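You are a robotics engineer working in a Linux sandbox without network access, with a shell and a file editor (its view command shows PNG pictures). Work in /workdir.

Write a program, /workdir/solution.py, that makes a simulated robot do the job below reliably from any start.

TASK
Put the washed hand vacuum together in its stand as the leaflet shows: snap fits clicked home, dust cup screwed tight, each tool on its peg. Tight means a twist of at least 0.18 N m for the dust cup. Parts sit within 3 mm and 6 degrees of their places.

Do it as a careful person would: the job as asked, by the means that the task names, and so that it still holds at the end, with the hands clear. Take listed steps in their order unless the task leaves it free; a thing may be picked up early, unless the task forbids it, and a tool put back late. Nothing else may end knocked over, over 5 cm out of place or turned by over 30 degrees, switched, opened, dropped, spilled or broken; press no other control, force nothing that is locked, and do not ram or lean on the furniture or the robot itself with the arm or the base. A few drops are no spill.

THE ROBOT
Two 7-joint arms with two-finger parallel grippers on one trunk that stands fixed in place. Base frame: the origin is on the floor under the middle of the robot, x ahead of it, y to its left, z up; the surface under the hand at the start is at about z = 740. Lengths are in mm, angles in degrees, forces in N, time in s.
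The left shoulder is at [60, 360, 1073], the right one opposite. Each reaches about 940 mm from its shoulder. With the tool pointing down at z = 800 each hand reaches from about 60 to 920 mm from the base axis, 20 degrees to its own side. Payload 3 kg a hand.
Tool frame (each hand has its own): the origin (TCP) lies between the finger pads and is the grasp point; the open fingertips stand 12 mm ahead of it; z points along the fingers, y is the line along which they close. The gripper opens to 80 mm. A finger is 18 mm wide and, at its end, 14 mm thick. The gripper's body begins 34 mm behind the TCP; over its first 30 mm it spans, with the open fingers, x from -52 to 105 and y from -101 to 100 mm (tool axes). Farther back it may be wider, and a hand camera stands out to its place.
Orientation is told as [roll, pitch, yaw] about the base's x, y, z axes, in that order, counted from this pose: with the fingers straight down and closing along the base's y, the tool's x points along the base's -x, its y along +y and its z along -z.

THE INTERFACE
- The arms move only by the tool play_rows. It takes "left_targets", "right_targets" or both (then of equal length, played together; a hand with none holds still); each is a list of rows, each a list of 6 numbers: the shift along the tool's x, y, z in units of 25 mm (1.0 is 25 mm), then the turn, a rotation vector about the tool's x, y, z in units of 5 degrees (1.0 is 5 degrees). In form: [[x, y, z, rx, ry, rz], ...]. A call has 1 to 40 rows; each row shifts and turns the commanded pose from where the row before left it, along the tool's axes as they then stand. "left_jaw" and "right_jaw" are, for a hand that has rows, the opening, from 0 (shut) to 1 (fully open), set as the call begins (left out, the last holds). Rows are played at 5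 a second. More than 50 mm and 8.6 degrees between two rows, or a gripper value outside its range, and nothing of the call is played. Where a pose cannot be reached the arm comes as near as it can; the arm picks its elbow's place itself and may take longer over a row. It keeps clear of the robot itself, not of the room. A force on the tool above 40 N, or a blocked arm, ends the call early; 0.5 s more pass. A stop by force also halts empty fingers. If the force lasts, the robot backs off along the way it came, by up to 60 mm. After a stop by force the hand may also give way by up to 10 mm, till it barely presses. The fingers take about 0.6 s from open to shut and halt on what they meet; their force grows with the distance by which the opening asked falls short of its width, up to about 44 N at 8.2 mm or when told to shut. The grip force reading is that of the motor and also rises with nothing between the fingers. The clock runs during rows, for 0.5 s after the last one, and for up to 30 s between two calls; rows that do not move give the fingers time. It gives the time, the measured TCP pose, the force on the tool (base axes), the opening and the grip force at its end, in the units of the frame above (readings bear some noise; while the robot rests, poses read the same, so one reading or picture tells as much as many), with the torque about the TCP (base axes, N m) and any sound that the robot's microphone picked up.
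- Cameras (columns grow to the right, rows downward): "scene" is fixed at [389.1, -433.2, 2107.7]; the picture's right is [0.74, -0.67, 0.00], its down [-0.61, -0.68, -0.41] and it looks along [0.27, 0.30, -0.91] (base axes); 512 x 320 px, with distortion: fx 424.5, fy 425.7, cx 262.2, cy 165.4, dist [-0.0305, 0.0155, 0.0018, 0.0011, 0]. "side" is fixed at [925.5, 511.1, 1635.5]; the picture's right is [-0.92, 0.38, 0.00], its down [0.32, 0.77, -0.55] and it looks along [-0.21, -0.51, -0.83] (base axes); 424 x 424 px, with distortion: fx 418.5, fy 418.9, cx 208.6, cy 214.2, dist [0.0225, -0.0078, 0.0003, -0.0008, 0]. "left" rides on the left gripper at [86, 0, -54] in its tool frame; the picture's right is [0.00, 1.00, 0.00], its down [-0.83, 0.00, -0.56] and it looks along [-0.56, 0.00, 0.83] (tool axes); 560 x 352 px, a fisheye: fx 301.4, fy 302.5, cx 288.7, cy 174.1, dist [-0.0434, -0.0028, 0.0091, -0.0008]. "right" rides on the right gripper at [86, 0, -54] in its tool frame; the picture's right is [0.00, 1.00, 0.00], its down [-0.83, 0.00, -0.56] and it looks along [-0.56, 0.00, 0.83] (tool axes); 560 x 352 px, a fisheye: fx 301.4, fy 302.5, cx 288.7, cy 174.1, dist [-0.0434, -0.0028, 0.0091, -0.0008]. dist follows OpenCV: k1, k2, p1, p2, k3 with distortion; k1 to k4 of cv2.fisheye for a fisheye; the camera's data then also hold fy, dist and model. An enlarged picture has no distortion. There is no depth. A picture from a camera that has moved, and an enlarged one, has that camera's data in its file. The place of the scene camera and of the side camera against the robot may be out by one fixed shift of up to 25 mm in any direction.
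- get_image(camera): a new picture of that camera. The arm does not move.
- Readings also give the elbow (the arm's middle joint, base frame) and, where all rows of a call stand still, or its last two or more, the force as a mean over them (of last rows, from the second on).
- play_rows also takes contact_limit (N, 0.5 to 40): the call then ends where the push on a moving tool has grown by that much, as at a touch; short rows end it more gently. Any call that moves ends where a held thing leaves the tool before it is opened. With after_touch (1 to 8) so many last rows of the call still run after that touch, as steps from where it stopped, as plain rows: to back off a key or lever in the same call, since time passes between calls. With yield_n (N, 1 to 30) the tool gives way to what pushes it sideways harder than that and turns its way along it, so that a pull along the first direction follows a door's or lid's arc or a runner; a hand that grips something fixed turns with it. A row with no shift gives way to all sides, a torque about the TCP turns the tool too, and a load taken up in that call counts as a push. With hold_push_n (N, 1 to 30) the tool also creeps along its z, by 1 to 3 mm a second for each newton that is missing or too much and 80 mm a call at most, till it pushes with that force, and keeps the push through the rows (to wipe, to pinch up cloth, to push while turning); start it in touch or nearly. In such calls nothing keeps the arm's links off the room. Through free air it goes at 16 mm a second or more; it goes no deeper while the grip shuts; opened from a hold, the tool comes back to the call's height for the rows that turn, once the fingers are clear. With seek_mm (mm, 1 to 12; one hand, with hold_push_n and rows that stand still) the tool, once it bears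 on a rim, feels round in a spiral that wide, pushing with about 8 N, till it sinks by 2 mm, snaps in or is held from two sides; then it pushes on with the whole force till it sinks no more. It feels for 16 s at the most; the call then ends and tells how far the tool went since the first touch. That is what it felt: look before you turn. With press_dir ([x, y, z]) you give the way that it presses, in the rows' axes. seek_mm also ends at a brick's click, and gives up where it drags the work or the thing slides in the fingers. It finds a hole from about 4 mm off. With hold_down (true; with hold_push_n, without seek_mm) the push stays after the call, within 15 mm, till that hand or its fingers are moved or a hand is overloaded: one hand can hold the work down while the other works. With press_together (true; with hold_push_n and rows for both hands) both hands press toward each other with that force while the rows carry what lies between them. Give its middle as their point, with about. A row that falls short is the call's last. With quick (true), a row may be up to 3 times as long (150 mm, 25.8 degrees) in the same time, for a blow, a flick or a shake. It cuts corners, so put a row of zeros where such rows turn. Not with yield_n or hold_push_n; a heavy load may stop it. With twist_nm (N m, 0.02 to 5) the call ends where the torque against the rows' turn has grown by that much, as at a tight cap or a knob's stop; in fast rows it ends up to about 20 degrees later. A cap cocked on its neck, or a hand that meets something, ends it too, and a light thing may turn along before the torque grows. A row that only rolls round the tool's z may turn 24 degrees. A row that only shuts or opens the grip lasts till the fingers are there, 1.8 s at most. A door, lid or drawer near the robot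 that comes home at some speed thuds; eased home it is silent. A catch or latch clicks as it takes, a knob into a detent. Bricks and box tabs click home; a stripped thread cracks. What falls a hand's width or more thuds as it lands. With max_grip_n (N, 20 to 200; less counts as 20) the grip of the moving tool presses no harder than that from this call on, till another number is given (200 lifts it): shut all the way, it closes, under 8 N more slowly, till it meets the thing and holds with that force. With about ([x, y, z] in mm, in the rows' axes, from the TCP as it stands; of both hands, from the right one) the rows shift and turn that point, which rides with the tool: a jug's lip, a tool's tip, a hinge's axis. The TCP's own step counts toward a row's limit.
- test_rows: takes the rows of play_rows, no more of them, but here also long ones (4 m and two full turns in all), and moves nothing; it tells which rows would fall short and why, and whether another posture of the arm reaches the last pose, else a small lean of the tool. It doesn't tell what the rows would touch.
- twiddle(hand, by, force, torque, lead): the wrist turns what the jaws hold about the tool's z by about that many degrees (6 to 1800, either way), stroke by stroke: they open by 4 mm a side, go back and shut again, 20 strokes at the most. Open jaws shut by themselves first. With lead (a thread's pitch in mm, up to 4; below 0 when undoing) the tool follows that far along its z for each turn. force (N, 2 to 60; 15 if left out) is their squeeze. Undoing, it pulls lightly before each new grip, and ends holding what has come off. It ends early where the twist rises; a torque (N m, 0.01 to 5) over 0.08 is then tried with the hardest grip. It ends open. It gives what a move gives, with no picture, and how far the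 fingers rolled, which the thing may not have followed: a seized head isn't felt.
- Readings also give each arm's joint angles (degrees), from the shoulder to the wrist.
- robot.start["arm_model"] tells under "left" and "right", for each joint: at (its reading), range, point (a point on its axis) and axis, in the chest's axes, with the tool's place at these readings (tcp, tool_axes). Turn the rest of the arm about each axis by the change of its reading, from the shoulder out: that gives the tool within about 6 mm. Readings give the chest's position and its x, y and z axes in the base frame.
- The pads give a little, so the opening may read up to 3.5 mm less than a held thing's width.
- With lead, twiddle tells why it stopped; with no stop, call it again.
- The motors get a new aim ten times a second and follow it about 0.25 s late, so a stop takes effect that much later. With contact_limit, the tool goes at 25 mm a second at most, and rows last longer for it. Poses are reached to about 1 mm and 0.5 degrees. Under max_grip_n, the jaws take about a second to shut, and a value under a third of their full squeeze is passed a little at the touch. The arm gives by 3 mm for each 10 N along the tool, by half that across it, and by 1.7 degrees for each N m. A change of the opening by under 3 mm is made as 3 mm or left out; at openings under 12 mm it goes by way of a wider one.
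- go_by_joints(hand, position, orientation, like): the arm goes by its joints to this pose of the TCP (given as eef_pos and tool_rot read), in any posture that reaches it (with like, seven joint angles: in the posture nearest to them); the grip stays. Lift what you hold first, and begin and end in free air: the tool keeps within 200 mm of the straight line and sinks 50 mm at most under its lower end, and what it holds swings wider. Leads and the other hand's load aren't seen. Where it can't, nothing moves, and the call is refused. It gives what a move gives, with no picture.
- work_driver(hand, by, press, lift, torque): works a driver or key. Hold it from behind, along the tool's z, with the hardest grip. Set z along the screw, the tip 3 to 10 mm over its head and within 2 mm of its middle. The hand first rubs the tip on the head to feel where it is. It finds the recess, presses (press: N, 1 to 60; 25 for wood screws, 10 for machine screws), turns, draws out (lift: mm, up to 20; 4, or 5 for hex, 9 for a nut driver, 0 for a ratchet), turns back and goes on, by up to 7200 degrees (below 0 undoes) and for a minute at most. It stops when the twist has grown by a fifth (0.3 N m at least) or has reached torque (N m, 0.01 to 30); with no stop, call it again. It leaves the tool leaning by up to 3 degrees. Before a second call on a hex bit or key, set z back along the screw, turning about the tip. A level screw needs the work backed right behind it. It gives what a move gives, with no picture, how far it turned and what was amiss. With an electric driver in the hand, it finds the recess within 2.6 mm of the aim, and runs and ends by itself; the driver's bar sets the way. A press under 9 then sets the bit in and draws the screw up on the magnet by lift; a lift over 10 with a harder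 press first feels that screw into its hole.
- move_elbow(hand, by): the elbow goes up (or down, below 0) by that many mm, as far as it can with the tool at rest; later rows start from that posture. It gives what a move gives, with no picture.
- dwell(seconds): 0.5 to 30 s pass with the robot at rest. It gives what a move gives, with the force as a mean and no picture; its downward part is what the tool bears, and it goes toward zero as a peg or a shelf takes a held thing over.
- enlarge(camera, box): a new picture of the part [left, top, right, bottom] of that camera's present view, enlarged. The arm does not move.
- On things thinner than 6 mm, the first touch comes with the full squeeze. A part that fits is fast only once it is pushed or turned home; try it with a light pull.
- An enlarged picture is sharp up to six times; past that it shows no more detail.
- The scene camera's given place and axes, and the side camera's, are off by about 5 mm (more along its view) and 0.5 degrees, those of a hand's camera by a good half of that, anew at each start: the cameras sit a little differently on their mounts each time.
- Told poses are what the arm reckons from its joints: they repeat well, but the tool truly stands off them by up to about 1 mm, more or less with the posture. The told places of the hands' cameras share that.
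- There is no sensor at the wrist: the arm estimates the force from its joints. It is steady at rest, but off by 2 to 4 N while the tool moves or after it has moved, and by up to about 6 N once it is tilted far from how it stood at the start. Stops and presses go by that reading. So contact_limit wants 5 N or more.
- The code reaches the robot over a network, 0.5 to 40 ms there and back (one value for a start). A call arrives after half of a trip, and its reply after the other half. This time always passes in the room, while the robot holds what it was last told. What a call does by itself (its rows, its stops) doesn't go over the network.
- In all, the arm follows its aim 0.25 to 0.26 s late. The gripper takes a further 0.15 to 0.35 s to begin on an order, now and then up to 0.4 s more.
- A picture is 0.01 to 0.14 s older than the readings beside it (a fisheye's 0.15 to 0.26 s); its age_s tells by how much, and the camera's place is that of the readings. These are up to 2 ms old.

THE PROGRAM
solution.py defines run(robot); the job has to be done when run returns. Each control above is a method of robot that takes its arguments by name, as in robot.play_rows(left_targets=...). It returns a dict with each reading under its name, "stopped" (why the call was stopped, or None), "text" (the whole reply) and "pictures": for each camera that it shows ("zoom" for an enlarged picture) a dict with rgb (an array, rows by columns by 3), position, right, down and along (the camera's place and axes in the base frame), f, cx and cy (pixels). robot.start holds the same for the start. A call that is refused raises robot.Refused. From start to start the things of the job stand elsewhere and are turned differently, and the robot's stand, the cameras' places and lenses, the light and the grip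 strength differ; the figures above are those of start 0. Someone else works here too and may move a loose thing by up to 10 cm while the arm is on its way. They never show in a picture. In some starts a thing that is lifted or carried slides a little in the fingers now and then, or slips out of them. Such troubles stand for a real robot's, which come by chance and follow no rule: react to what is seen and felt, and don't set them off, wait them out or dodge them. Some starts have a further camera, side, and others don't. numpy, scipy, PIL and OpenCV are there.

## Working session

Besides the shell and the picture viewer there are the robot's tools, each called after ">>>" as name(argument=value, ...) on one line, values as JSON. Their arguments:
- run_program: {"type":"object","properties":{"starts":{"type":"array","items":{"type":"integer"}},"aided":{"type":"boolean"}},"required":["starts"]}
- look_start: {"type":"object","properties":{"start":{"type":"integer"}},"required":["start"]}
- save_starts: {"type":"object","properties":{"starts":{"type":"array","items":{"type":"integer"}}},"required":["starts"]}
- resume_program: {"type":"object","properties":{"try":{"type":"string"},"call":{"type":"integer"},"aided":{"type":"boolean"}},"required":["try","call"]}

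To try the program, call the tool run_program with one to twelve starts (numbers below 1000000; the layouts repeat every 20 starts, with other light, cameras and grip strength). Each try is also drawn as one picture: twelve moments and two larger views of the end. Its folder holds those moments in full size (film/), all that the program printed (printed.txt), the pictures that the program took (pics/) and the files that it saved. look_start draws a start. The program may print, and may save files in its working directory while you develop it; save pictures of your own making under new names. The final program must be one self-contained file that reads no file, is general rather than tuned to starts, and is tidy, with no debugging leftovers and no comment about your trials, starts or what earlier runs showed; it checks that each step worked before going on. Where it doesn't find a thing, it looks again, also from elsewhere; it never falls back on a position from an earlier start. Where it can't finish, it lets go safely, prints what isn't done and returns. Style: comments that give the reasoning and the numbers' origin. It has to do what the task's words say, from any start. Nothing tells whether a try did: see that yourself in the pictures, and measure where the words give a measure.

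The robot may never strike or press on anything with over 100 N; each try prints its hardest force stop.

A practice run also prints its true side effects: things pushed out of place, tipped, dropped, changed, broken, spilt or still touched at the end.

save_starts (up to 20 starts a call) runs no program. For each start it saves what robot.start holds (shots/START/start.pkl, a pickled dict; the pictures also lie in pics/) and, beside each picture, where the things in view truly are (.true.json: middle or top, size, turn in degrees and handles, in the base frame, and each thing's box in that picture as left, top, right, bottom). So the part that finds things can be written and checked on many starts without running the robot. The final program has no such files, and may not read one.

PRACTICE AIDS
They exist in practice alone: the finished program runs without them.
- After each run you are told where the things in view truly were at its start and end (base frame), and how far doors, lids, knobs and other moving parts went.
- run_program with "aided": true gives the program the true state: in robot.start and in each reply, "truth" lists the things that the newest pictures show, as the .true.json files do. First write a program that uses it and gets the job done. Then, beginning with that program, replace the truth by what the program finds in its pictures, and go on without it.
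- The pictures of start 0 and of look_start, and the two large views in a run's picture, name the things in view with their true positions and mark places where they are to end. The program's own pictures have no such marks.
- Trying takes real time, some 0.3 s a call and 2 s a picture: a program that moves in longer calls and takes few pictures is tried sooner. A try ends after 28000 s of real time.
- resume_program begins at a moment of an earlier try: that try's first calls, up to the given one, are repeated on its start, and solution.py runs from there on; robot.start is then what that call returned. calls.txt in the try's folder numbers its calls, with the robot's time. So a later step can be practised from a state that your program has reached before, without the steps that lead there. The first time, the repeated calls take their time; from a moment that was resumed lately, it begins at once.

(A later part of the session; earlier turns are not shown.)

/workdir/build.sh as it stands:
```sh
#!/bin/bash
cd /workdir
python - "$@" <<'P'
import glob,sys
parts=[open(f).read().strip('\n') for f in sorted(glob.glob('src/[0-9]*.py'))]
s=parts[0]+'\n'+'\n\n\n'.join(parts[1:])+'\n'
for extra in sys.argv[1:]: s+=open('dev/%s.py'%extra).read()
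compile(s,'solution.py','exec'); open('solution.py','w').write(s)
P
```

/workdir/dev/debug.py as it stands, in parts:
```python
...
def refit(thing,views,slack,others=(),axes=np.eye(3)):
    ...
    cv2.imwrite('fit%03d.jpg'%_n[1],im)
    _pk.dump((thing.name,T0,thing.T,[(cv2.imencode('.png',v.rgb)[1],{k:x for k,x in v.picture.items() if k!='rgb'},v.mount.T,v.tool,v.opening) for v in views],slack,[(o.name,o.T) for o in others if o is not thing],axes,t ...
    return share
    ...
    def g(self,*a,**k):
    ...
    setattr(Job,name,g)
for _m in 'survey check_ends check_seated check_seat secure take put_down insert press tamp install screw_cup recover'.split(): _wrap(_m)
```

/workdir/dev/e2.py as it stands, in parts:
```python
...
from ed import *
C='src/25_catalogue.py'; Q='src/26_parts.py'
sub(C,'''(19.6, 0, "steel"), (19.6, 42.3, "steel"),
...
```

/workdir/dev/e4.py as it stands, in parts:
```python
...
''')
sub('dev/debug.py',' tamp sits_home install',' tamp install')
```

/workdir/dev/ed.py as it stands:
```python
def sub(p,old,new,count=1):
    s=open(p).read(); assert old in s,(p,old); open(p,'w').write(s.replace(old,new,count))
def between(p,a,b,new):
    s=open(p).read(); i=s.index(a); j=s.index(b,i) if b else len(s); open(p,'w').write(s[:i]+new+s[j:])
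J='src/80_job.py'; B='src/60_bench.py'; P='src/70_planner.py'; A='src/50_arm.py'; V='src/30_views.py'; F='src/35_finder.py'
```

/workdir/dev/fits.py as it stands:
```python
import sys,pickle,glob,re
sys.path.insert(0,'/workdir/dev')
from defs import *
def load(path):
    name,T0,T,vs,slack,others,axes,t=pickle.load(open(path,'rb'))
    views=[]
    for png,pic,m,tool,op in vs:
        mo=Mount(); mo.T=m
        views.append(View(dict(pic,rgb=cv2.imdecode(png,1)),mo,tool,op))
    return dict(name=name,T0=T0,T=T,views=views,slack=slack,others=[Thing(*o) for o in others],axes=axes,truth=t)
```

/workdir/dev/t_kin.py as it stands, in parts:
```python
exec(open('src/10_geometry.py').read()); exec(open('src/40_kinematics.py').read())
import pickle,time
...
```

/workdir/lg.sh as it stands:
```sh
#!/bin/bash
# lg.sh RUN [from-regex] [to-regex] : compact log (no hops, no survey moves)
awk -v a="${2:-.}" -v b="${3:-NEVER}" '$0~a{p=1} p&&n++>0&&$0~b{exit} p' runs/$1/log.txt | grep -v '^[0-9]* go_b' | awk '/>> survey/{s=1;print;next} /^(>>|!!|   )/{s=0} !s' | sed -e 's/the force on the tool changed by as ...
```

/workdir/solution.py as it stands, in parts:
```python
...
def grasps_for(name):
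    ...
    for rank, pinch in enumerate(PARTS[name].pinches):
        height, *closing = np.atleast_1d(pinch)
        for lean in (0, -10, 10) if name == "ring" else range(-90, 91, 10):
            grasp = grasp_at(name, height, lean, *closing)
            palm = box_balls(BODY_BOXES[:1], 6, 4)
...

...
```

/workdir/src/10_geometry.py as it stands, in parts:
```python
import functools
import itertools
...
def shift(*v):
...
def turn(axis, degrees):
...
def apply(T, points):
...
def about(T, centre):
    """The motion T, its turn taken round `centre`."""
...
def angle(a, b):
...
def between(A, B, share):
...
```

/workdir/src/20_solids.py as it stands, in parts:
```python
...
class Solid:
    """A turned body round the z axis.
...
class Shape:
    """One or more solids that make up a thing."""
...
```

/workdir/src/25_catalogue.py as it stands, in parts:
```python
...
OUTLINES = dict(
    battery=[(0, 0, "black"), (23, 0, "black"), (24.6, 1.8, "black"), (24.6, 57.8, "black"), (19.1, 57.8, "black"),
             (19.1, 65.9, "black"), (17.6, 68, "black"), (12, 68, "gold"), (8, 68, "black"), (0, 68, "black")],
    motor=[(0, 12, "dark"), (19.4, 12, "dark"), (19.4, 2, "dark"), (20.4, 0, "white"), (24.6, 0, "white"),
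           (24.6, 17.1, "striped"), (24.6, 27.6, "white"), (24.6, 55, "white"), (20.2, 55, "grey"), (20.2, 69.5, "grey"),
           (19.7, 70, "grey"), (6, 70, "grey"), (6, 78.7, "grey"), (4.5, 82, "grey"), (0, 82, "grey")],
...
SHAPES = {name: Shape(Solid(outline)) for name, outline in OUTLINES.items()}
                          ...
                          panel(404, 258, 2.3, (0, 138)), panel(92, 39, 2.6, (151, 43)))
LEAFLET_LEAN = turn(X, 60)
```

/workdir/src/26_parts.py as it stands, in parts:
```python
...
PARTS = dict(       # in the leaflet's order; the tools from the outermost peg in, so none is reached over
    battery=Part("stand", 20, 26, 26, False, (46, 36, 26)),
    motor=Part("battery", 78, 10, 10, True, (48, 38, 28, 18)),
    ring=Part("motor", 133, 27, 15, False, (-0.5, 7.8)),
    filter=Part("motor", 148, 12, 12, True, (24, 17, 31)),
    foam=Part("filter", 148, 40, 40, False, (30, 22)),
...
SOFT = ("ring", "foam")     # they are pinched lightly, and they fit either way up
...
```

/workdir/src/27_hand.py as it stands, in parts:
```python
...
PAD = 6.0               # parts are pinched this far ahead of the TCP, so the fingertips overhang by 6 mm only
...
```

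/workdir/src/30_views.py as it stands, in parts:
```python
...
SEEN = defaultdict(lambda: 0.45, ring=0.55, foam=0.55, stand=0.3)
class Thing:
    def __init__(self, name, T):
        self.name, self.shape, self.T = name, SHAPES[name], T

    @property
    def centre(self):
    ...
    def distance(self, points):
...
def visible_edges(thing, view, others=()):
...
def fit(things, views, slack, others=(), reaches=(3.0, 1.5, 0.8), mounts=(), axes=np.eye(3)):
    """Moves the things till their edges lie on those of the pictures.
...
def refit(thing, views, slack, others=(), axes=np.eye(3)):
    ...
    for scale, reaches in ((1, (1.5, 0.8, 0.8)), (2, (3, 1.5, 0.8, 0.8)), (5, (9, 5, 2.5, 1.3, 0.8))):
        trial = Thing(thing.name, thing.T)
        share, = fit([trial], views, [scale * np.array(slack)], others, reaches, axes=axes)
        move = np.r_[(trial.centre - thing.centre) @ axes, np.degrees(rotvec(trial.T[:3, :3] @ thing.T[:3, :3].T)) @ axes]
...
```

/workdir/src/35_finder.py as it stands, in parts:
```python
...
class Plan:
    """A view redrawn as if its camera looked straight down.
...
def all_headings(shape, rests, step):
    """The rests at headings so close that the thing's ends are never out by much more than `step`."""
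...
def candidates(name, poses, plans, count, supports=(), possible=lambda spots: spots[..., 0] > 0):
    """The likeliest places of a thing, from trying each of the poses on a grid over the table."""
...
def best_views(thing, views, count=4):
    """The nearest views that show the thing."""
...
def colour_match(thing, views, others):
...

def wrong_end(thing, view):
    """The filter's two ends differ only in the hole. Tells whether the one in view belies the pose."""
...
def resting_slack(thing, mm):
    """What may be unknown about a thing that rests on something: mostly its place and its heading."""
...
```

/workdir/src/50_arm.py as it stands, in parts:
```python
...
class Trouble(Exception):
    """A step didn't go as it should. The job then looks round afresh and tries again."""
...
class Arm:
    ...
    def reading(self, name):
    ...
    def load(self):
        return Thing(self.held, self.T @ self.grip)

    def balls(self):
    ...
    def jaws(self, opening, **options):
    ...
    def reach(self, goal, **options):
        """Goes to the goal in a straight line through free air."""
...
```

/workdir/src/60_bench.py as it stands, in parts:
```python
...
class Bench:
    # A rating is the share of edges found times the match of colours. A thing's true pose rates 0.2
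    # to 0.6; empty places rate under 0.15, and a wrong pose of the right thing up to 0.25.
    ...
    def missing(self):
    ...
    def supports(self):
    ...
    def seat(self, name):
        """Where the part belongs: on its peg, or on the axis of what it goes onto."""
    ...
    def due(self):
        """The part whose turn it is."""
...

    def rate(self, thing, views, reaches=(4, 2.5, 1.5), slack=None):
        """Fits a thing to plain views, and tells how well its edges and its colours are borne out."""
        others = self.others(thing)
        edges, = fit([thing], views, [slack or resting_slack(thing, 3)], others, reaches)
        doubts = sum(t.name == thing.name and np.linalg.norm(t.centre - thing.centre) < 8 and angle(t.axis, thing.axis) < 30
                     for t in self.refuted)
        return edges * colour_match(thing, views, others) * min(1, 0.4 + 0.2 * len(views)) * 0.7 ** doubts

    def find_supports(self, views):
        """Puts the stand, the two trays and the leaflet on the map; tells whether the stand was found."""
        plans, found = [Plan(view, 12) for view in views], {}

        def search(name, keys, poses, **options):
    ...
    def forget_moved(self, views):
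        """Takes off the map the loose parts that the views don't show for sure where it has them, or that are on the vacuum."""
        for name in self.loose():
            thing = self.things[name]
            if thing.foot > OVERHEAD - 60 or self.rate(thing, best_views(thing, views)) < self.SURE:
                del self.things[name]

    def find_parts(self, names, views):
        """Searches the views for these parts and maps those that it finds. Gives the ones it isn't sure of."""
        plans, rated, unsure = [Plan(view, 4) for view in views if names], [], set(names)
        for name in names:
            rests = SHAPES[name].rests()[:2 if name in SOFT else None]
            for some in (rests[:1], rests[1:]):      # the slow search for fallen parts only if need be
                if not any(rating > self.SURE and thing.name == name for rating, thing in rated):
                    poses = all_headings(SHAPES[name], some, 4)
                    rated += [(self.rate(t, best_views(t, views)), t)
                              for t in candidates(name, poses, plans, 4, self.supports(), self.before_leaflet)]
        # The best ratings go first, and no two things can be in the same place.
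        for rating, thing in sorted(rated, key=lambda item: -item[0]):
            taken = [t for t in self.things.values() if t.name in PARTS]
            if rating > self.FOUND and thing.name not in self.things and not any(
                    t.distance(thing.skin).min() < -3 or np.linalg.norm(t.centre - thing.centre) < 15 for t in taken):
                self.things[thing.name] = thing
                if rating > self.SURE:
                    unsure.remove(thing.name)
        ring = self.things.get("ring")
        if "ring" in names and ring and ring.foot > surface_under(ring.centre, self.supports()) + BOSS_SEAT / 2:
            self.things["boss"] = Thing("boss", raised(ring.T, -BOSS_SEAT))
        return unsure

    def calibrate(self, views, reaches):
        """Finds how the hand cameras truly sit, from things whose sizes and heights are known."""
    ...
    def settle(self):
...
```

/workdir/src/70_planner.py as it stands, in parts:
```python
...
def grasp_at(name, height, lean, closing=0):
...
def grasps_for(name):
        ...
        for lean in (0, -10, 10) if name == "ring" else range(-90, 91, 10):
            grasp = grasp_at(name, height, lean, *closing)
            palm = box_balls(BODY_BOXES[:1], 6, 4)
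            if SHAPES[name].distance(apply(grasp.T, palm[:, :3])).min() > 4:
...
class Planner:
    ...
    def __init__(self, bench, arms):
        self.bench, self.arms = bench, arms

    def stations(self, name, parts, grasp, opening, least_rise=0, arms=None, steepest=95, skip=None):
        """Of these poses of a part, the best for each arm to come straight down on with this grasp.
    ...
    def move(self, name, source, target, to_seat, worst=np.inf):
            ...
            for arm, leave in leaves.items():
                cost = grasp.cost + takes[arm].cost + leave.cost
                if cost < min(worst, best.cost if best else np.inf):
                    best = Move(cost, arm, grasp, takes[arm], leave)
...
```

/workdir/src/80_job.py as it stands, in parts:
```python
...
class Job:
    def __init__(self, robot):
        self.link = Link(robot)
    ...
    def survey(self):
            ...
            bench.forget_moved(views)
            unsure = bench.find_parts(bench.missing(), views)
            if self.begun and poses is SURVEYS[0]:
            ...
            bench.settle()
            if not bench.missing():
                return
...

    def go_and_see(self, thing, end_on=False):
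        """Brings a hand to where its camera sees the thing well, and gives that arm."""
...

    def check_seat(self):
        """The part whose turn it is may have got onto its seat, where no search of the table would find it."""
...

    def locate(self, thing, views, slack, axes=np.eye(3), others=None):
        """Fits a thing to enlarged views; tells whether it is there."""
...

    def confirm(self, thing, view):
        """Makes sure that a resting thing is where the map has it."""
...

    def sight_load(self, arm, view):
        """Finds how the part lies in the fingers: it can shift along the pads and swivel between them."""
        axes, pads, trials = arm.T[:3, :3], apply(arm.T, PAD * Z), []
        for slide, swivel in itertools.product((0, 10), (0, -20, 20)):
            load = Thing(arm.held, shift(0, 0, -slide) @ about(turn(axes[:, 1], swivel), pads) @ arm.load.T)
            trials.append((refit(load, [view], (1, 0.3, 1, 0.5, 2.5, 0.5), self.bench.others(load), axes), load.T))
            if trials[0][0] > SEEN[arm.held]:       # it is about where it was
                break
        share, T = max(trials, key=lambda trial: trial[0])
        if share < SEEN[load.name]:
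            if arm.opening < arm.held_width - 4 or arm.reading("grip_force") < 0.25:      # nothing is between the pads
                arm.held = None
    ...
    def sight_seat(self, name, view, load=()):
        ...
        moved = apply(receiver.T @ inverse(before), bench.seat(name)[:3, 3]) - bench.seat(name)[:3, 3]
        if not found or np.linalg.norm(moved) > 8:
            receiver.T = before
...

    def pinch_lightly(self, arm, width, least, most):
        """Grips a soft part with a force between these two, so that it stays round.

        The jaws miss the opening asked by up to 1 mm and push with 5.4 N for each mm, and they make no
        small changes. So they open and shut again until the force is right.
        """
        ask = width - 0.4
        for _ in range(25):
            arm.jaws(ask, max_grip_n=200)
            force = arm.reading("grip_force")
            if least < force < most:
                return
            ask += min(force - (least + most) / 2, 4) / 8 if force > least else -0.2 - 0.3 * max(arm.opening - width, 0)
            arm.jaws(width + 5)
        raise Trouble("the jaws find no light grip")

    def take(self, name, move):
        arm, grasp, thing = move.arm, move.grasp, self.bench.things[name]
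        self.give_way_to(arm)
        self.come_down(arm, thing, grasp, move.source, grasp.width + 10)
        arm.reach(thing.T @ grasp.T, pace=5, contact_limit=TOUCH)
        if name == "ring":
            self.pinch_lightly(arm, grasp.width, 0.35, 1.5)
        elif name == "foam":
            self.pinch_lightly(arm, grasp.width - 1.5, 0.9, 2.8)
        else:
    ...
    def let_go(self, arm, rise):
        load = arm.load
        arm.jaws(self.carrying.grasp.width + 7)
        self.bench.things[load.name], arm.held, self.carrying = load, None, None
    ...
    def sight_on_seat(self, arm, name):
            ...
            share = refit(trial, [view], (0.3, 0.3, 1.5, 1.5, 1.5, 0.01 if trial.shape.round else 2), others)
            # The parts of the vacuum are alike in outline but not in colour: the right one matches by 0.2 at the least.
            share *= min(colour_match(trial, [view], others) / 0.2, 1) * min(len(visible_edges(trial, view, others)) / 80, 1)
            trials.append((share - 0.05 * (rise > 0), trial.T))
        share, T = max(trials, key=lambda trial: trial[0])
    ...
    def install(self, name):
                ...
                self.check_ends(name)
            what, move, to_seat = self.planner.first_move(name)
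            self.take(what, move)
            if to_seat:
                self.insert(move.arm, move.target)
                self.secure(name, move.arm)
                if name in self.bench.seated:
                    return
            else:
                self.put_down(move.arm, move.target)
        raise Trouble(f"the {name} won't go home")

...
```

View /workdir/v/a.png

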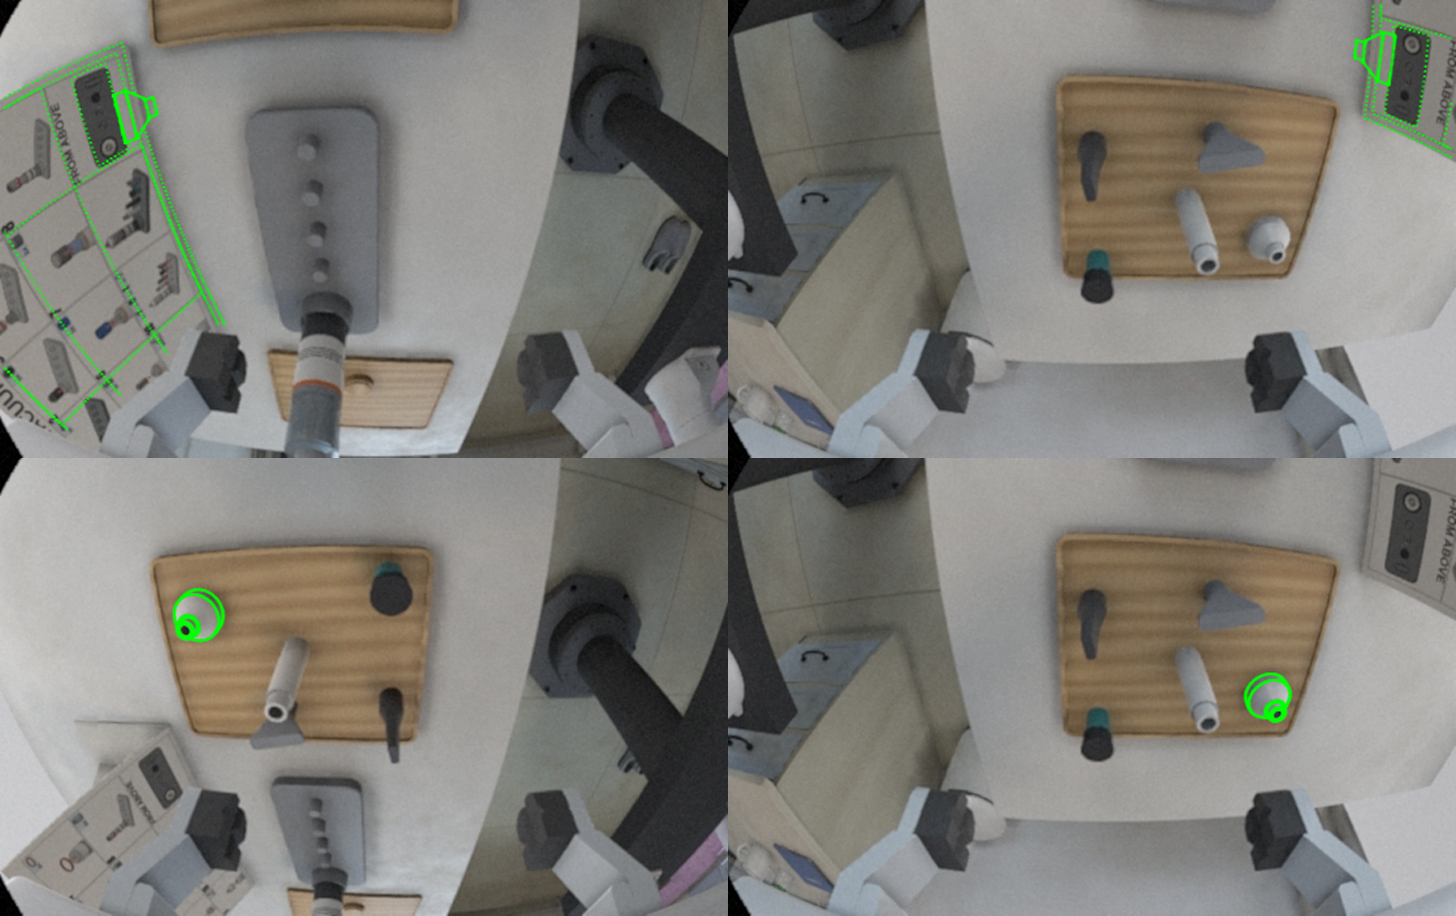

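View /workdir/v/b.png

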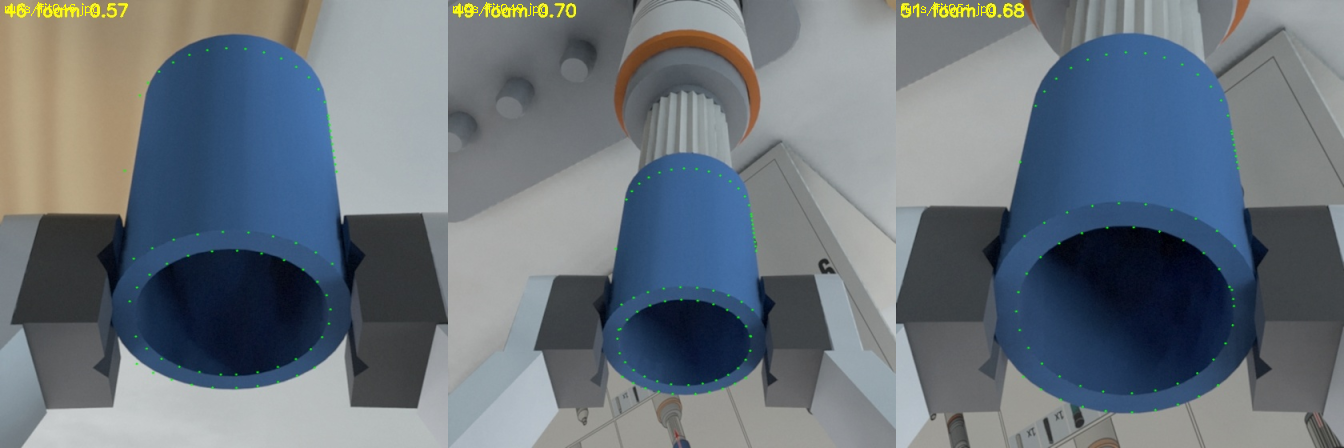

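```bash
cd /workdir && cat > dev/soft.py <<'E'
import sys,re,glob
for part in ('foam','ring'):
  for run in sorted(glob.glob('runs/03[1-9]_*')+glob.glob('runs/0[4-9]*_*')):
    if len(sys.argv)>1 and not any(a in run for a in sys.argv[1:]): continue
    try: L=open(run+'/log.txt').read().split('\n')
    except: continue
    on=False; ws=[]; es=[]; n=0
    for l in L:
        if l.startswith('>> take '+part): on=True
        elif l.startswith('>> secure') or l.startswith('>> recover'): on=False
        if on:
            m=re.search(r' n4 .* w ([\d.]+) ([\d.]+)',l)
            if m and float(m.group(2))>.15 and len(es)<=3: ws.append(m.group(1)+'/'+m.group(2))
            m=re.match(r'   fit \d+ %s share ([\d.]+).* err (.*)'%part,l)
            if m: es.append(m.group(2).replace(' ',''))
        if l.startswith('>> tamp '+part): n+=1
    print(part,run[5:],ws[-4:],*es[3:8],'tamps',n)
E
python dev/soft.py | cut -c1-200
```

```text
foam 031_start0 ['31.4/2.1'] [-0.2,0.4,-1.2] [0.3,0.2,-0.9] [0.1,0.4,-0.9] [0.1,0.6,-1.7] tamps 0
foam 031_start1 ['31.1/1.0'] [0.8,-0.4,0.8] [0.8,-1.1,0.8] [0.2,-0.7,0.7] [0.4,-0.6,0.9] tamps 0
foam 031_start2 ['30.8/1.8'] [-0.3,0.3,-0.6] [-0.3,-0.3,-0.4] [0.2,0.1,-0.2] [-0.4,0.5,-0.1] tamps 0
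foam 032_start2 [] tamps 0
foam 033_start0 ['30.8/1.2'] [0.4,0.8,-1.1] [0.2,0.4,-1.8] [0.3,0.4,-1.8] [-0.5,1.4,-1.0] tamps 0
foam 033_start3 ['30.2/1.7', '30.5/2.1'] [0.2,-0.1,-0.7] [-0.4,-0.5,-0.4] [-0.6,-0.5,-1.0] [0.1,-1.0,-0.8] tamps 0
foam 033_start4 ['30.8/0.9', '28.9/1.2'] [4.5,-0.5,-2.3] [4.3,-2.2,-2.7] [5.9,-3.4,-3.7] [3.9,-1.9,-2.7] [0.3,0.7,0.4] tamps 0
foam 033_start5 ['42.6/0.2', '31.0/1.0'] [0.5,0.3,-0.6] [0.1,0.2,-1.0] [0.4,-0.1,-1.1] [0.7,-0.1,-0.3] tamps 0
foam 033_start6 ['31.1/1.0'] [0.2,0.9,0.2] [0.5,0.4,0.3] [0.1,0.3,1.2] [0.3,0.7,1.1] tamps 0
foam 033_start7 ['28.6/1.7'] [1.2,0.8,-0.1] [0.7,0.1,0.8] [0.0,0.8,0.2] [-0.9,-0.3,1.4] tamps 0
ring 031_start0 ['48.2/2.4', '48.4/0.7'] [-1.7,0.7,-0.8] [-0.8,1.7,-0.3] [-0.7,1.2,-1.0] [-1.1,1.5,-0.9] tamps 0
ring 031_start1 ['48.9/0.3', '48.7/3.8', '48.9/0.8'] [-0.3,-0.1,1.5] [-0.5,-0.1,1.5] [-0.5,-0.5,1.2] [0.1,-0.6,1.2] tamps 0
ring 031_start2 ['59.1/0.2', '48.6/1.1'] [-1.8,0.2,0.1] [-0.9,0.6,0.2] [-1.2,0.3,1.0] [-1.2,0.6,0.0] tamps 0
ring 032_start2 [] tamps 0
ring 033_start0 ['59.4/0.2', '48.4/0.8'] [-0.7,0.6,-1.0] [-0.5,1.4,-1.6] [-0.7,0.9,-1.0] [-0.8,0.5,-1.4] tamps 0
ring 033_start3 ['48.2/0.7'] [-0.6,-0.2,-0.1] [-0.8,0.2,0.6] [-1.1,-0.8,0.1] [0.1,-0.9,-0.0] tamps 0
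ring 033_start4 ['48.6/2.5', '48.8/1.1'] [0.3,0.2,0.2] [-0.6,0.6,0.1] [0.3,0.7,0.2] [0.3,1.0,0.1] tamps 0
ring 033_start5 ['48.3/0.2', '47.4/1.2'] [-0.8,0.2,0.0] [-0.4,0.0,-0.2] [0.3,0.9,0.3] [-0.1,0.1,-0.1] tamps 0
ring 033_start6 ['48.6/0.2', '54.7/0.2', '48.1/1.3'] [-0.7,1.4,1.0] [-0.4,1.3,1.7] [0.1,1.3,1.1] [0.1,1.2,1.8] tamps 0
ring 033_start7 ['47.4/1.5', '47.4/0.7'] [-0.4,-0.1,1.0] [0.0,-0.3,0.2] [0.1,0.1,0.7] [0.3,0.4,1.1] tamps 0
```

```bash
cd /workdir && export OMP_NUM_THREADS=1 OPENBLAS_NUM_THREADS=1; cat > dev/e5.py <<'E'
import sys; sys.path.insert(0,'dev')
from ed import *
C='src/25_catalogue.py'
sub(P,'''            grasp = grasp_at(name, height, lean, *closing)
            palm =''','''            # A leaning pad reaches lower with its corner, so it is lifted till it is off any shoulder there.
            lifted = (grasp_at(name, height + lift, lean, *closing) for lift in range(8))
            grasp = next(g for g in lifted if g.width < grasp_at(name, height, 0, *closing).width + 1.5)
            palm =''')
sub(P,'''        self.bench, self.arms = bench, arms
''','''        self.bench, self.arms = bench, arms
        self.failed = []        # grasps that have led to trouble: others are tried before them
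''')
sub(P,'''                cost = grasp.cost + takes[arm].cost + leave.cost
''','''                cost = grasp.cost + takes[arm].cost + leave.cost + 0.7 * sum(grasp is g for g in self.failed)
''')
s=open(C).read()
s=s.replace('''LEAFLET_LEAN = turn(X, 60)
''','''LEAFLET_LEAN = turn(X, 60)


@functools.lru_cache(maxsize=None)
def oval(name, squeeze):
    """A soft part that the pads have made narrower by `squeeze` mm. Its girth stays the same."""
    return Shape(Solid([(r - squeeze / 2, z, paint, squeeze * math.pi / 4, 0) for r, z, paint in OUTLINES[name]]))
''');open(C,'w').write(s)
sub(V,'''    def __init__(self, name, T):
        self.name, self.shape, self.T = name, SHAPES[name], T
''','''    def __init__(self, name, T, squeeze=0):
        self.name, self.shape, self.T = name, oval(name, squeeze) if squeeze else SHAPES[name], T
''')
sub(V,'        trial = Thing(thing.name, thing.T)\n','        trial = copy.copy(thing)\n')
sub('src/10_geometry.py','import functools','import copy\nimport functools')
between(J,'    def sight_load(','        share, T = max(trials','''    def sight_load(self, arm, view):
        """Finds how the part lies in the fingers: it can shift along the pads and swivel between them."""
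        axes, pads, trials = arm.T[:3, :3], apply(arm.T, PAD * Z), []
        for slide, swivel in itertools.product((0, 10), (0, -20, 20)):
            T = shift(0, 0, -slide) @ about(turn(axes[:, 1], swivel), pads) @ arm.load.T
            for squeeze in (0, 1, 2, 3.5) if arm.held in SOFT else (0,):        # taken for round, an oval would seem farther off
                load = Thing(arm.held, T, squeeze)
                trials.append((refit(load, [view], (1, 0.3, 1, 0.5, 2.5, 0.5), self.bench.others(load), axes), load.T))
            if slide == swivel == 0 and max(share for share, _ in trials) > SEEN[arm.held]:
                break
''')
sub(J,'grasp.width - 1.5, 0.9, 2.8)','grasp.width - 1.5, 0.6, 2.8)')
# verified search
between(B,'    def rate(self','    def find_supports','''    def rate(self, thing, views, reaches=(4, 2.5, 1.5), slack=None):
        """Fits a thing to plain views, and tells how well its edges and its colours are borne out."""
        others = self.others(thing)
        edges, = fit([thing], views, [slack or resting_slack(thing, 3)], others, reaches)
        return edges * colour_match(thing, views, others) * min(1, 0.4 + 0.2 * len(views))

    def credit(self, thing):
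        """A find counts for half each time that a close look has failed to see it there."""
        return 0.5 ** sum(t.name == thing.name and np.linalg.norm(t.centre - thing.centre) < 12 and angle(t.axis, thing.axis) < 30
                          for t in self.refuted)

''')
between(B,'    def find_parts(self','        ring = self.things','''    def find_parts(self, names, views):
        """Searches the views for these parts and maps those that it finds. Gives the finds that want a close look."""
        plans, rated, doubtful = [Plan(view, 4) for view in views if names], [], []
        for name in names:
            rests = SHAPES[name].rests()[:2 if name in SOFT else None]
            for some in (rests[:1], rests[1:]):      # the slow search for fallen parts only if need be
                if not any(rating * self.credit(thing) > self.LIKELY and thing.name == name for rating, thing in rated):
                    poses = all_headings(SHAPES[name], some, 4)
                    rated += [(self.rate(t, best_views(t, views)), t)
                              for t in candidates(name, poses, plans, 5, self.supports(), self.before_leaflet)]
        # The best ratings go first, and no two things can be in the same place.
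        for rating, thing in sorted(rated, key=lambda item: -item[0] * self.credit(item[1])):
            taken = [t for t in self.things.values() if t.name in PARTS]
            if rating > self.FOUND and thing.name not in self.things and not any(
                    t.distance(thing.skin).min() < -3 or np.linalg.norm(t.centre - thing.centre) < 15 for t in taken):
                self.things[thing.name] = thing
                if rating * self.credit(thing) < self.SURE:
                    doubtful.append(thing.name)
''')
sub(B,'        return unsure\n','        return doubtful\n')
sub(B,'self.rate(thing, best_views(thing, views)) < self.SURE','self.rate(thing, best_views(thing, views)) < self.LIKELY')
sub(B,"that the views don't show for sure where it has them","that the views don't show well where it has them")
between(B,'    # A rating is','    def __init__','''    # A rating is the share of edges found times the match of colours. A thing's true pose rates 0.2 to
    # 0.6. Empty places rate under 0.15, a wrong pose of the right thing up to 0.25, and a white part
    # on the leaflet's lines up to 0.35.
    FOUND, LIKELY, SURE = 0.14, 0.3, 0.42

''')
between(J,'            unsure = bench.find_parts','            if not bench.missing():','''            self.search(bench.missing(), views)
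            if self.begun and poses is SURVEYS[0]:
                if bench.due() in bench.missing():      # it may have got onto its seat, where no search of the table finds it
                    bench.things[bench.due()] = Thing(bench.due(), bench.seat(bench.due()))
                    self.secure(bench.due())
                if bench.due() not in bench.missing():      # else it may be hiding the part before it
                    self.search(self.check_seated(), views)
''')
between(J,'    def check_seat(self):','    def locate(','')
sub(J,'    def go_and_see(','''    def search(self, names, views):
        """Finds these parts in the views. Doubtful finds get a close look, and the next best is tried if they fail it."""
        bench = self.bench
        for _ in range(3):
            doubtful = bench.find_parts(names, views)
            bench.calibrate(views, (2.5, 1.5, 1))
            bench.settle()
            for thing in sorted((bench.things[name] for name in doubtful), key=lambda thing: thing.centre[1]):
                self.is_there(thing, self.go_and_see(thing).look(thing.skin))
            names = [name for name in doubtful if name not in bench.things]
            if not names:
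                return

    def go_and_see(''')
between(J,'    def confirm(self','    def sight_load','''    def is_there(self, thing, view):
        """Whether a close view shows a resting thing about where the map has it. The map is put right either way."""
        bench, seen = self.bench, copy.copy(thing)
        share = refit(seen, [view], resting_slack(thing, 1), bench.others(thing))
        if share * plausible(seen, view, bench.others(thing)) > SEEN[thing.name]:
            thing.T = seen.T
            return True
        if thing.name not in bench.seated:
            bench.refuted.append(bench.things.pop(thing.name))
        return False

    def confirm(self, thing, view):
        if not self.is_there(thing, view):
            raise Trouble(f"the {thing.name} isn't where it was")

''')
between(J,'            # The parts of the vacuum are alike','            trials.append((share - 0.05','')
sub(J,'trials.append((share - 0.05 * (rise > 0), trial.T))','trials.append((share * plausible(trial, view, others) - 0.05 * (rise > 0), trial.T))')
sub(F,'def wrong_end(','''def plausible(thing, view, others):
    """A factor (0 to 1) on the share of edges that a close view bears out.

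    The parts are alike in outline but not in colour: the right one matches by 0.2 even in the hand's
    shadow, a wrong one by about half of that. And a few edges prove nothing.
    """
    return min(colour_match(thing, [view], others) / 0.2, 1) * min(len(visible_edges(thing, view, others)) / 80, 1)


def wrong_end(''')
sub(J,'''            what, move, to_seat = self.planner.first_move(name)
            self.take(what, move)
''','''            what, move, to_seat = self.planner.first_move(name)
            self.take(what, move)
''')
sub(J,'''        arm.reach(thing.T @ grasp.T, pace=5, contact_limit=TOUCH)
        if name == "ring":''','''        self.planner.failed.append(grasp)       # till the part is let go as planned
        arm.reach(thing.T @ grasp.T, pace=5, contact_limit=TOUCH)
        if name == "ring":''')
sub(J,'''            if to_seat:
                self.insert(move.arm, move.target)
                self.secure(name, move.arm)
                if name in self.bench.seated:
                    return
            else:
                self.put_down(move.arm, move.target)
''','''            (self.insert if to_seat else self.put_down)(move.arm, move.target)
            self.planner.failed.pop()
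            if to_seat:
                self.secure(name, move.arm)
                if name in self.bench.seated:
                    return
''')
sub('dev/debug.py',' check_seated check_seat ',' check_seated search ')
sub('dev/debug.py',"(thing.name,T0,thing.T,[","(thing.name,T0,thing.T,[")
E
python dev/e5.py; grep -n "def locate" -A4 src/80_job.py; grep -n "locate(" src/*.py; cat > dev/sq.py <<'E'
import sys; sys.path.insert(0,'dev')
from fits import *
for run in sorted(glob.glob('runs/033_*')):
  for part in('foam','ring'):
    ns=[int(l.split()[1]) for l in open(run+'/log.txt') if l.startswith('   fit') and l.split()[2]==part][3:6]
    for n in ns[:2]:
        d=load(f'{run}/fit{n:03d}.pkl'); out=[]
        for q in (0,1,2,3.5):
            t=Thing(part,d['T0'],q); s=refit(t,d['views'],d['slack'],d['others'],d['axes']); out.append('%.2f %s'%(s,(t.centre-d['truth']['centre']).round(1).tolist()))
        print(run[-2:],part,n,*out,sep=' | ')
E
python dev/sq.py | tr -d ',' ; python - <<'E'
import sys; sys.path.insert(0,'dev')
from defs import *
for n in PARTS: print(n,len(grasps_for(n)),sorted({(round(float(apply(g.T,PAD*Z)[2])),round(g.width)) for g in grasps_for(n)}))
E
```

```text
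140:    def locate(self, thing, views, slack, axes=np.eye(3), others=None):
141-        """Fits a thing to enlarged views; tells whether it is there."""
142-        return refit(thing, views, slack, self.bench.others(thing) if others is None else others, axes) > SEEN[thing.name]
143-
144-    def is_there(self, thing, view):
src/80_job.py:140:    def locate(self, thing, views, slack, axes=np.eye(3), others=None):
src/80_job.py:183:        found = self.locate(receiver, [view], (1, 1, 0.3, 0.01, 0.01, 0.01 if receiver.shape.round else 0.2), others=others)
src/80_job.py:209:        self.locate(thing, views, resting_slack(thing, 1))
t0 | foam | 48 | 0.79 [0.4 0.8 -1.1] | 0.90 [0.1 0.8 -1.0] | 0.85 [0.0 0.7 -0.9] | 0.63 [0.5 0.3 -1.2]
t0 | foam | 49 | 0.74 [0.2 0.4 -1.8] | 0.86 [0.3 0.1 -1.9] | 0.87 [0.1 0.2 -1.8] | 0.67 [0.4 0.2 -1.9]
t0 | ring | 27 | 0.86 [-0.7 0.6 -1.0] | 0.85 [-1.6 0.8 -0.4] | 0.82 [-2.3 1.0 0.1] | 0.76 [-3.6 1.3 0.9]
t0 | ring | 28 | 0.85 [-0.5 1.4 -1.6] | 0.84 [-1.0 1.6 -1.3] | 0.81 [-1.9 2.1 -0.5] | 0.76 [-3.3 2.8 0.5]
t3 | foam | 48 | 0.79 [0.2 -0.1 -0.7] | 0.84 [0.0 -0.2 -0.5] | 0.72 [-0.1 -0.2 -0.5] | 0.57 [0.6 0.1 -0.9]
t3 | foam | 49 | 0.87 [-0.4 -0.5 -0.4] | 0.89 [-0.6 -0.4 -0.2] | 0.76 [-0.5 -0.4 -0.3] | 0.58 [0.6 -0.6 -1.0]
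t3 | ring | 27 | 0.88 [-0.6 -0.2 -0.1] | 0.86 [-1.5 0.1 0.5] | 0.83 [-2.2 0.3 1.1] | 0.78 [-3.4 0.7 1.9]
t3 | ring | 28 | 0.88 [-0.8 0.2 0.6] | 0.86 [-1.3 0.5 1.0] | 0.84 [-2.1 1.1 1.7] | 0.80 [-3.2 1.8 2.6]
t4 | foam | 46 | 0.57 [4.5 -0.5 -2.3] | 0.71 [5.6 -0.0 -3.0] | 0.76 [3.2 0.0 -1.8] | 0.85 [2.4 0.1 -1.3]
t4 | foam | 47 | 0.64 [4.3 -2.2 -2.7] | 0.72 [4.6 -2.0 -2.9] | 0.77 [2.7 -0.8 -1.7] | 0.85 [1.9 -0.3 -1.1]
t4 | ring | 25 | 0.84 [0.3 0.2 0.2] | 0.82 [-0.6 0.4 0.9] | 0.79 [-1.4 0.7 1.5] | 0.73 [-2.7 1.0 2.6]
t4 | ring | 26 | 0.84 [-0.6 0.6 0.1] | 0.82 [-1.2 0.9 0.6] | 0.79 [-2.1 1.5 1.5] | 0.72 [-3.2 2.2 2.4]
t5 | foam | 46 | 0.75 [0.5 0.3 -0.6] | 0.87 [0.5 0.2 -0.7] | 0.85 [0.4 0.1 -0.6] | 0.63 [0.8 -0.2 -0.9]
t5 | foam | 47 | 0.81 [0.1 0.2 -1.0] | 0.89 [-0.1 0.3 -0.8] | 0.77 [-0.3 0.4 -0.7] | 0.71 [-4.2 2.5 2.0]
t5 | ring | 25 | 0.86 [-0.8 0.2 0.0] | 0.84 [-1.6 0.3 0.6] | 0.81 [-2.3 0.5 1.2] | 0.76 [-3.3 0.8 2.0]
t5 | ring | 26 | 0.86 [-0.4 0.0 -0.2] | 0.84 [-1.0 0.3 0.4] | 0.80 [-1.4 0.6 0.7] | 0.75 [-2.1 1.0 1.4]
t6 | foam | 46 | 0.85 [0.2 0.9 0.2] | 0.89 [0.1 1.0 0.3] | 0.76 [0.1 0.9 0.3] | 0.58 [0.9 0.2 -0.4]
t6 | foam | 47 | 0.81 [0.5 0.4 0.3] | 0.89 [0.3 0.5 0.5] | 0.81 [0.2 0.5 0.6] | 0.62 [0.5 -0.3 0.1]
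t6 | ring | 25 | 0.85 [-0.7 1.4 1.0] | 0.83 [-1.4 1.6 1.6] | 0.80 [-2.2 1.9 2.2] | 0.74 [-3.5 2.2 3.2]
t6 | ring | 26 | 0.86 [-0.4 1.3 1.7] | 0.83 [-0.9 1.6 2.2] | 0.80 [-1.5 2.0 2.7] | 0.73 [-2.2 2.5 3.4]
t7 | foam | 50 | 0.62 [1.2 0.8 -0.1] | 0.68 [1.0 0.6 -0.0] | 0.82 [2.3 0.0 -0.8] | 0.85 [1.9 0.1 -0.6]
t7 | foam | 51 | 0.66 [0.7 0.1 0.8] | 0.71 [1.3 -0.8 0.2] | 0.81 [1.9 -1.8 -0.5] | 0.84 [1.6 -1.6 -0.2]
t7 | ring | 28 | 0.89 [-0.4 -0.1 1.0] | 0.87 [-1.1 0.1 1.5] | 0.83 [-1.6 0.2 1.9] | 0.77 [-2.5 0.5 2.6]
t7 | ring | 29 | 0.89 [0.0 -0.3 0.2] | 0.87 [-0.7 0.1 0.8] | 0.84 [-1.0 0.3 1.1] | 0.81 [-2.5 1.2 2.3]
battery 40 [(26, 49), (36, 49), (46, 49)]
motor 41 [(18, 49), (28, 49), (38, 49), (48, 49)]
ring 6 [(0, 49), (8, 49)]
filter 57 [(17, 25), (24, 25), (31, 25)]
foam 38 [(22, 33), (30, 33)]
strainer 38 [(24, 39), (34, 39)]
cup 50 [(18, 49), (28, 49), (40, 49), (50, 49)]
cone 38 [(8, 49), (36, 18), (38, 18), (38, 19), (40, 18)]
mattress 38 [(56, 14), (56, 55)]Traceback (most recent call last):
  File "<stdin>", line 3, in <module>
  File "src/70_planner.py", line 34, in grasps_for
    grasp = next(g for g in lifted if g.width < grasp_at(name, height, 0, *closing).width + 1.5)
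StopIteration
```

```bash
cd /workdir && export OMP_NUM_THREADS=1 OPENBLAS_NUM_THREADS=1; ./lg.sh 033_start7 "take foam" "insert" | grep " n4 " | cut -c1-120;  cat > dev/e6.py <<'E'
import sys; sys.path.insert(0,'dev')
from ed import *
between(P,'            lifted = (','            palm =','''            lifted = [grasp_at(name, height + lift, lean, *closing) for lift in range(7)]
            grasp = next((g for g in lifted if g.width < grasp_at(name, height, 0, *closing).width + 1.5), lifted[0])
''')
between(J,'    def sight_load(','        share, T = max(trials','''    def sight_load(self, arm, view):
        """Finds how the part lies in the fingers: it can shift along the pads and swivel between them."""
        axes, pads, trials = arm.T[:3, :3], apply(arm.T, PAD * Z), []
        for slide, swivel in itertools.product((0, 10), (0, -20, 20)):
            load = arm.load
            load.T = shift(0, 0, -slide) @ about(turn(axes[:, 1], swivel), pads) @ load.T
            trials.append((refit(load, [view], (1, 0.3, 1, 0.5, 2.5, 0.5), self.bench.others(load), axes), load.T))
            if trials[0][0] > SEEN[arm.held]:       # it is about where it was
                break
''')
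sub(A,'''        return Thing(self.held, self.T @ self.grip)
''','''        # The foam goes oval between the pads. Taken for round, it would seem farther off than it is.
        squeeze = np.clip(round(2 * SHAPES["foam"].radius - 0.4 - self.opening), 0, 6) if self.held == "foam" else 0
        return Thing(self.held, self.T @ self.grip, squeeze)
''')
sub(J,'''        load = arm.load
        arm.jaws(self.carrying''','''        load = Thing(arm.held, arm.load.T)
        arm.jaws(self.carrying''')
between(J,'    def locate(self','    def is_there','')
sub(J,'''found = self.locate(receiver, [view], (1, 1, 0.3, 0.01, 0.01, 0.01 if receiver.shape.round else 0.2), others=others)''','''share = refit(receiver, [view], (1, 1, 0.3, 0.01, 0.01, 0.01 if receiver.shape.round else 0.2), others)''')
sub(J,'if not found or np.linalg.norm(moved) > 8:','if share < SEEN[receiver.name] or np.linalg.norm(moved) > 8:')
sub(J,'self.locate(thing, views, resting_slack(thing, 1))','refit(thing, views, resting_slack(thing, 1), self.bench.others(thing))')
between(J,'    def pinch_lightly(','    def take(','''    def pinch_lightly(self, arm, width, least, most):
        """Grips a soft part with a force between these two, so that it stays about round.

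        The jaws miss the opening asked by up to 1 mm and push with 5.4 N for each mm, and they make no
        small changes. So they open and shut again until the force is right.
        """
        ask = width - 0.4
        for tries in range(25):
            arm.jaws(ask, max_grip_n=200)
            force, dent = arm.reading("grip_force"), width - arm.opening
            if force <= least:
                ask -= 0.2 + 0.3 * max(-dent, 0)
            elif force >= most or dent > 1.5 + tries / 5:
                ask += np.clip((force - (least + most) / 2) / 8, 0.2, 0.5)
            else:
                return
            arm.jaws(width + 5)
        raise Trouble("the jaws find no light grip")

''')
E
python dev/e6.py; python - <<'E'
import sys; sys.path.insert(0,'dev')
from defs import *
t0=time.time()
for n in PARTS: print(n,len(grasps_for(n)),sorted({(round(float(apply(g.T,PAD*Z)[2])),round(g.width)) for g in grasps_for(n)}))
print(time.time()-t0)
E
```

```text
264 play l n4 [675.5,121.0,963.0] [0.2,-60.0,-60.3] F [-4.7,0.6,-2.6] Tz 0.05 w 42.9 0.0 
275 play l n4 [543.2,387.9,782.2] [0.2,0.0,0.0] F [-2.4,1.3,1.3] Tz -0.07 w 31.8 0.0 
276 play l n4 [543.2,387.9,782.2] [0.2,0.0,0.0] F [-2.4,1.2,1.3] Tz -0.08 w 35.8 0.0 
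277 play l n4 [543.3,387.9,782.4] [0.2,0.0,0.0] F [-2.4,1.3,1.8] Tz -0.08 w 28.6 1.7 
battery 40 [(26, 49), (36, 49), (46, 49)]
motor 41 [(18, 49), (28, 49), (38, 49), (48, 49)]Traceback (most recent call last):
  File "<stdin>", line 4, in <module>
  File "src/70_planner.py", line 33, in grasps_for
    lifted = [grasp_at(name, height + lift, lean, *closing) for lift in range(7)]
              ~~~~~~~~^^^^^^^^^^^^^^^^^^^^^^^^^^^^^^^^^^^^^
  File "src/70_planner.py", line 22, in grasp_at
    return Grasp(0.5 * (abs(lean) / 45) ** 1.5, T, 2 * np.abs(y[(np.abs(x) < 9) & (z > -6.5) & (z < 12)]).max())
                                                       ~~~~~~~~~~~~~~~~~~~~~~~~~~~~~~~~~~~~~~~~~~~~~~~~~~~~~~^^
    return umr_maximum(a, axis, None, out, keepdims, initial, where)
ValueError: zero-size array to reduction operation maximum which has no identity
```

```bash
cd /workdir && export OMP_NUM_THREADS=1 OPENBLAS_NUM_THREADS=1; python - <<'E'
import sys; sys.path.insert(0,'dev')
from ed import *
sub(P,'(z < 12)]).max())','(z < 12)]).max(initial=0))')
between(P,'            lifted = [','            palm =','''            lifted = (grasp_at(name, height + lift, lean, *closing) for lift in range(7))
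            grasp = next((g for g in lifted if g.width < width + 1.5), grasp_at(name, height, lean, *closing))
''')
sub(P,'''        height, *closing = np.atleast_1d(pinch)
''','''        height, *closing = np.atleast_1d(pinch)
        width = grasp_at(name, height, 0, *closing).width
''')
E
python - <<'E'
import sys; sys.path.insert(0,'dev')
from defs import *
t0=time.time()
for n in PARTS: print(n,len(grasps_for(n)),sorted({(round(float(apply(g.T,PAD*Z)[2])),round(g.width)) for g in grasps_for(n)}))
print(time.time()-t0)
E
./build.sh debug; python -m pyflakes solution.py 2>/dev/null | head; cat > dev/chk.py <<'E'
"""Scores the end state of runs from the last truth that the run printed."""
E
ls runs/033_start5 | grep -v "^fit\|^state"; head -c 600 runs/033_start5/printed.txt
```

```text
battery 40 [(26, 49), (36, 49), (46, 49)]
motor 41 [(18, 49), (28, 49), (38, 49), (48, 49)]
ring 6 [(0, 49), (8, 49)]
filter 57 [(17, 25), (24, 25), (31, 25)]
foam 38 [(22, 33), (30, 33)]
strainer 38 [(24, 39), (34, 39)]
cup 50 [(18, 49), (28, 49), (40, 49), (50, 49)]
cone 38 [(8, 49), (36, 18), (38, 18), (38, 19), (40, 18)]
mattress 38 [(56, 14), (56, 55)]
brush 30 [(17, 25), (17, 26), (17, 27), (17, 28), (17, 29), (40, 32), (40, 33)]
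crevice 57 [(58, 11), (70, 10), (76, 9), (76, 10)]
tube 48 [(56, 24), (72, 24), (92, 18), (94, 18), (94, 20), (96, 18)]
0.4366741180419922
calls.txt
film
film.png
log.txt
pics
printed.txt
solution.py
the cone isn't where it was
The vacuum is put together.
```

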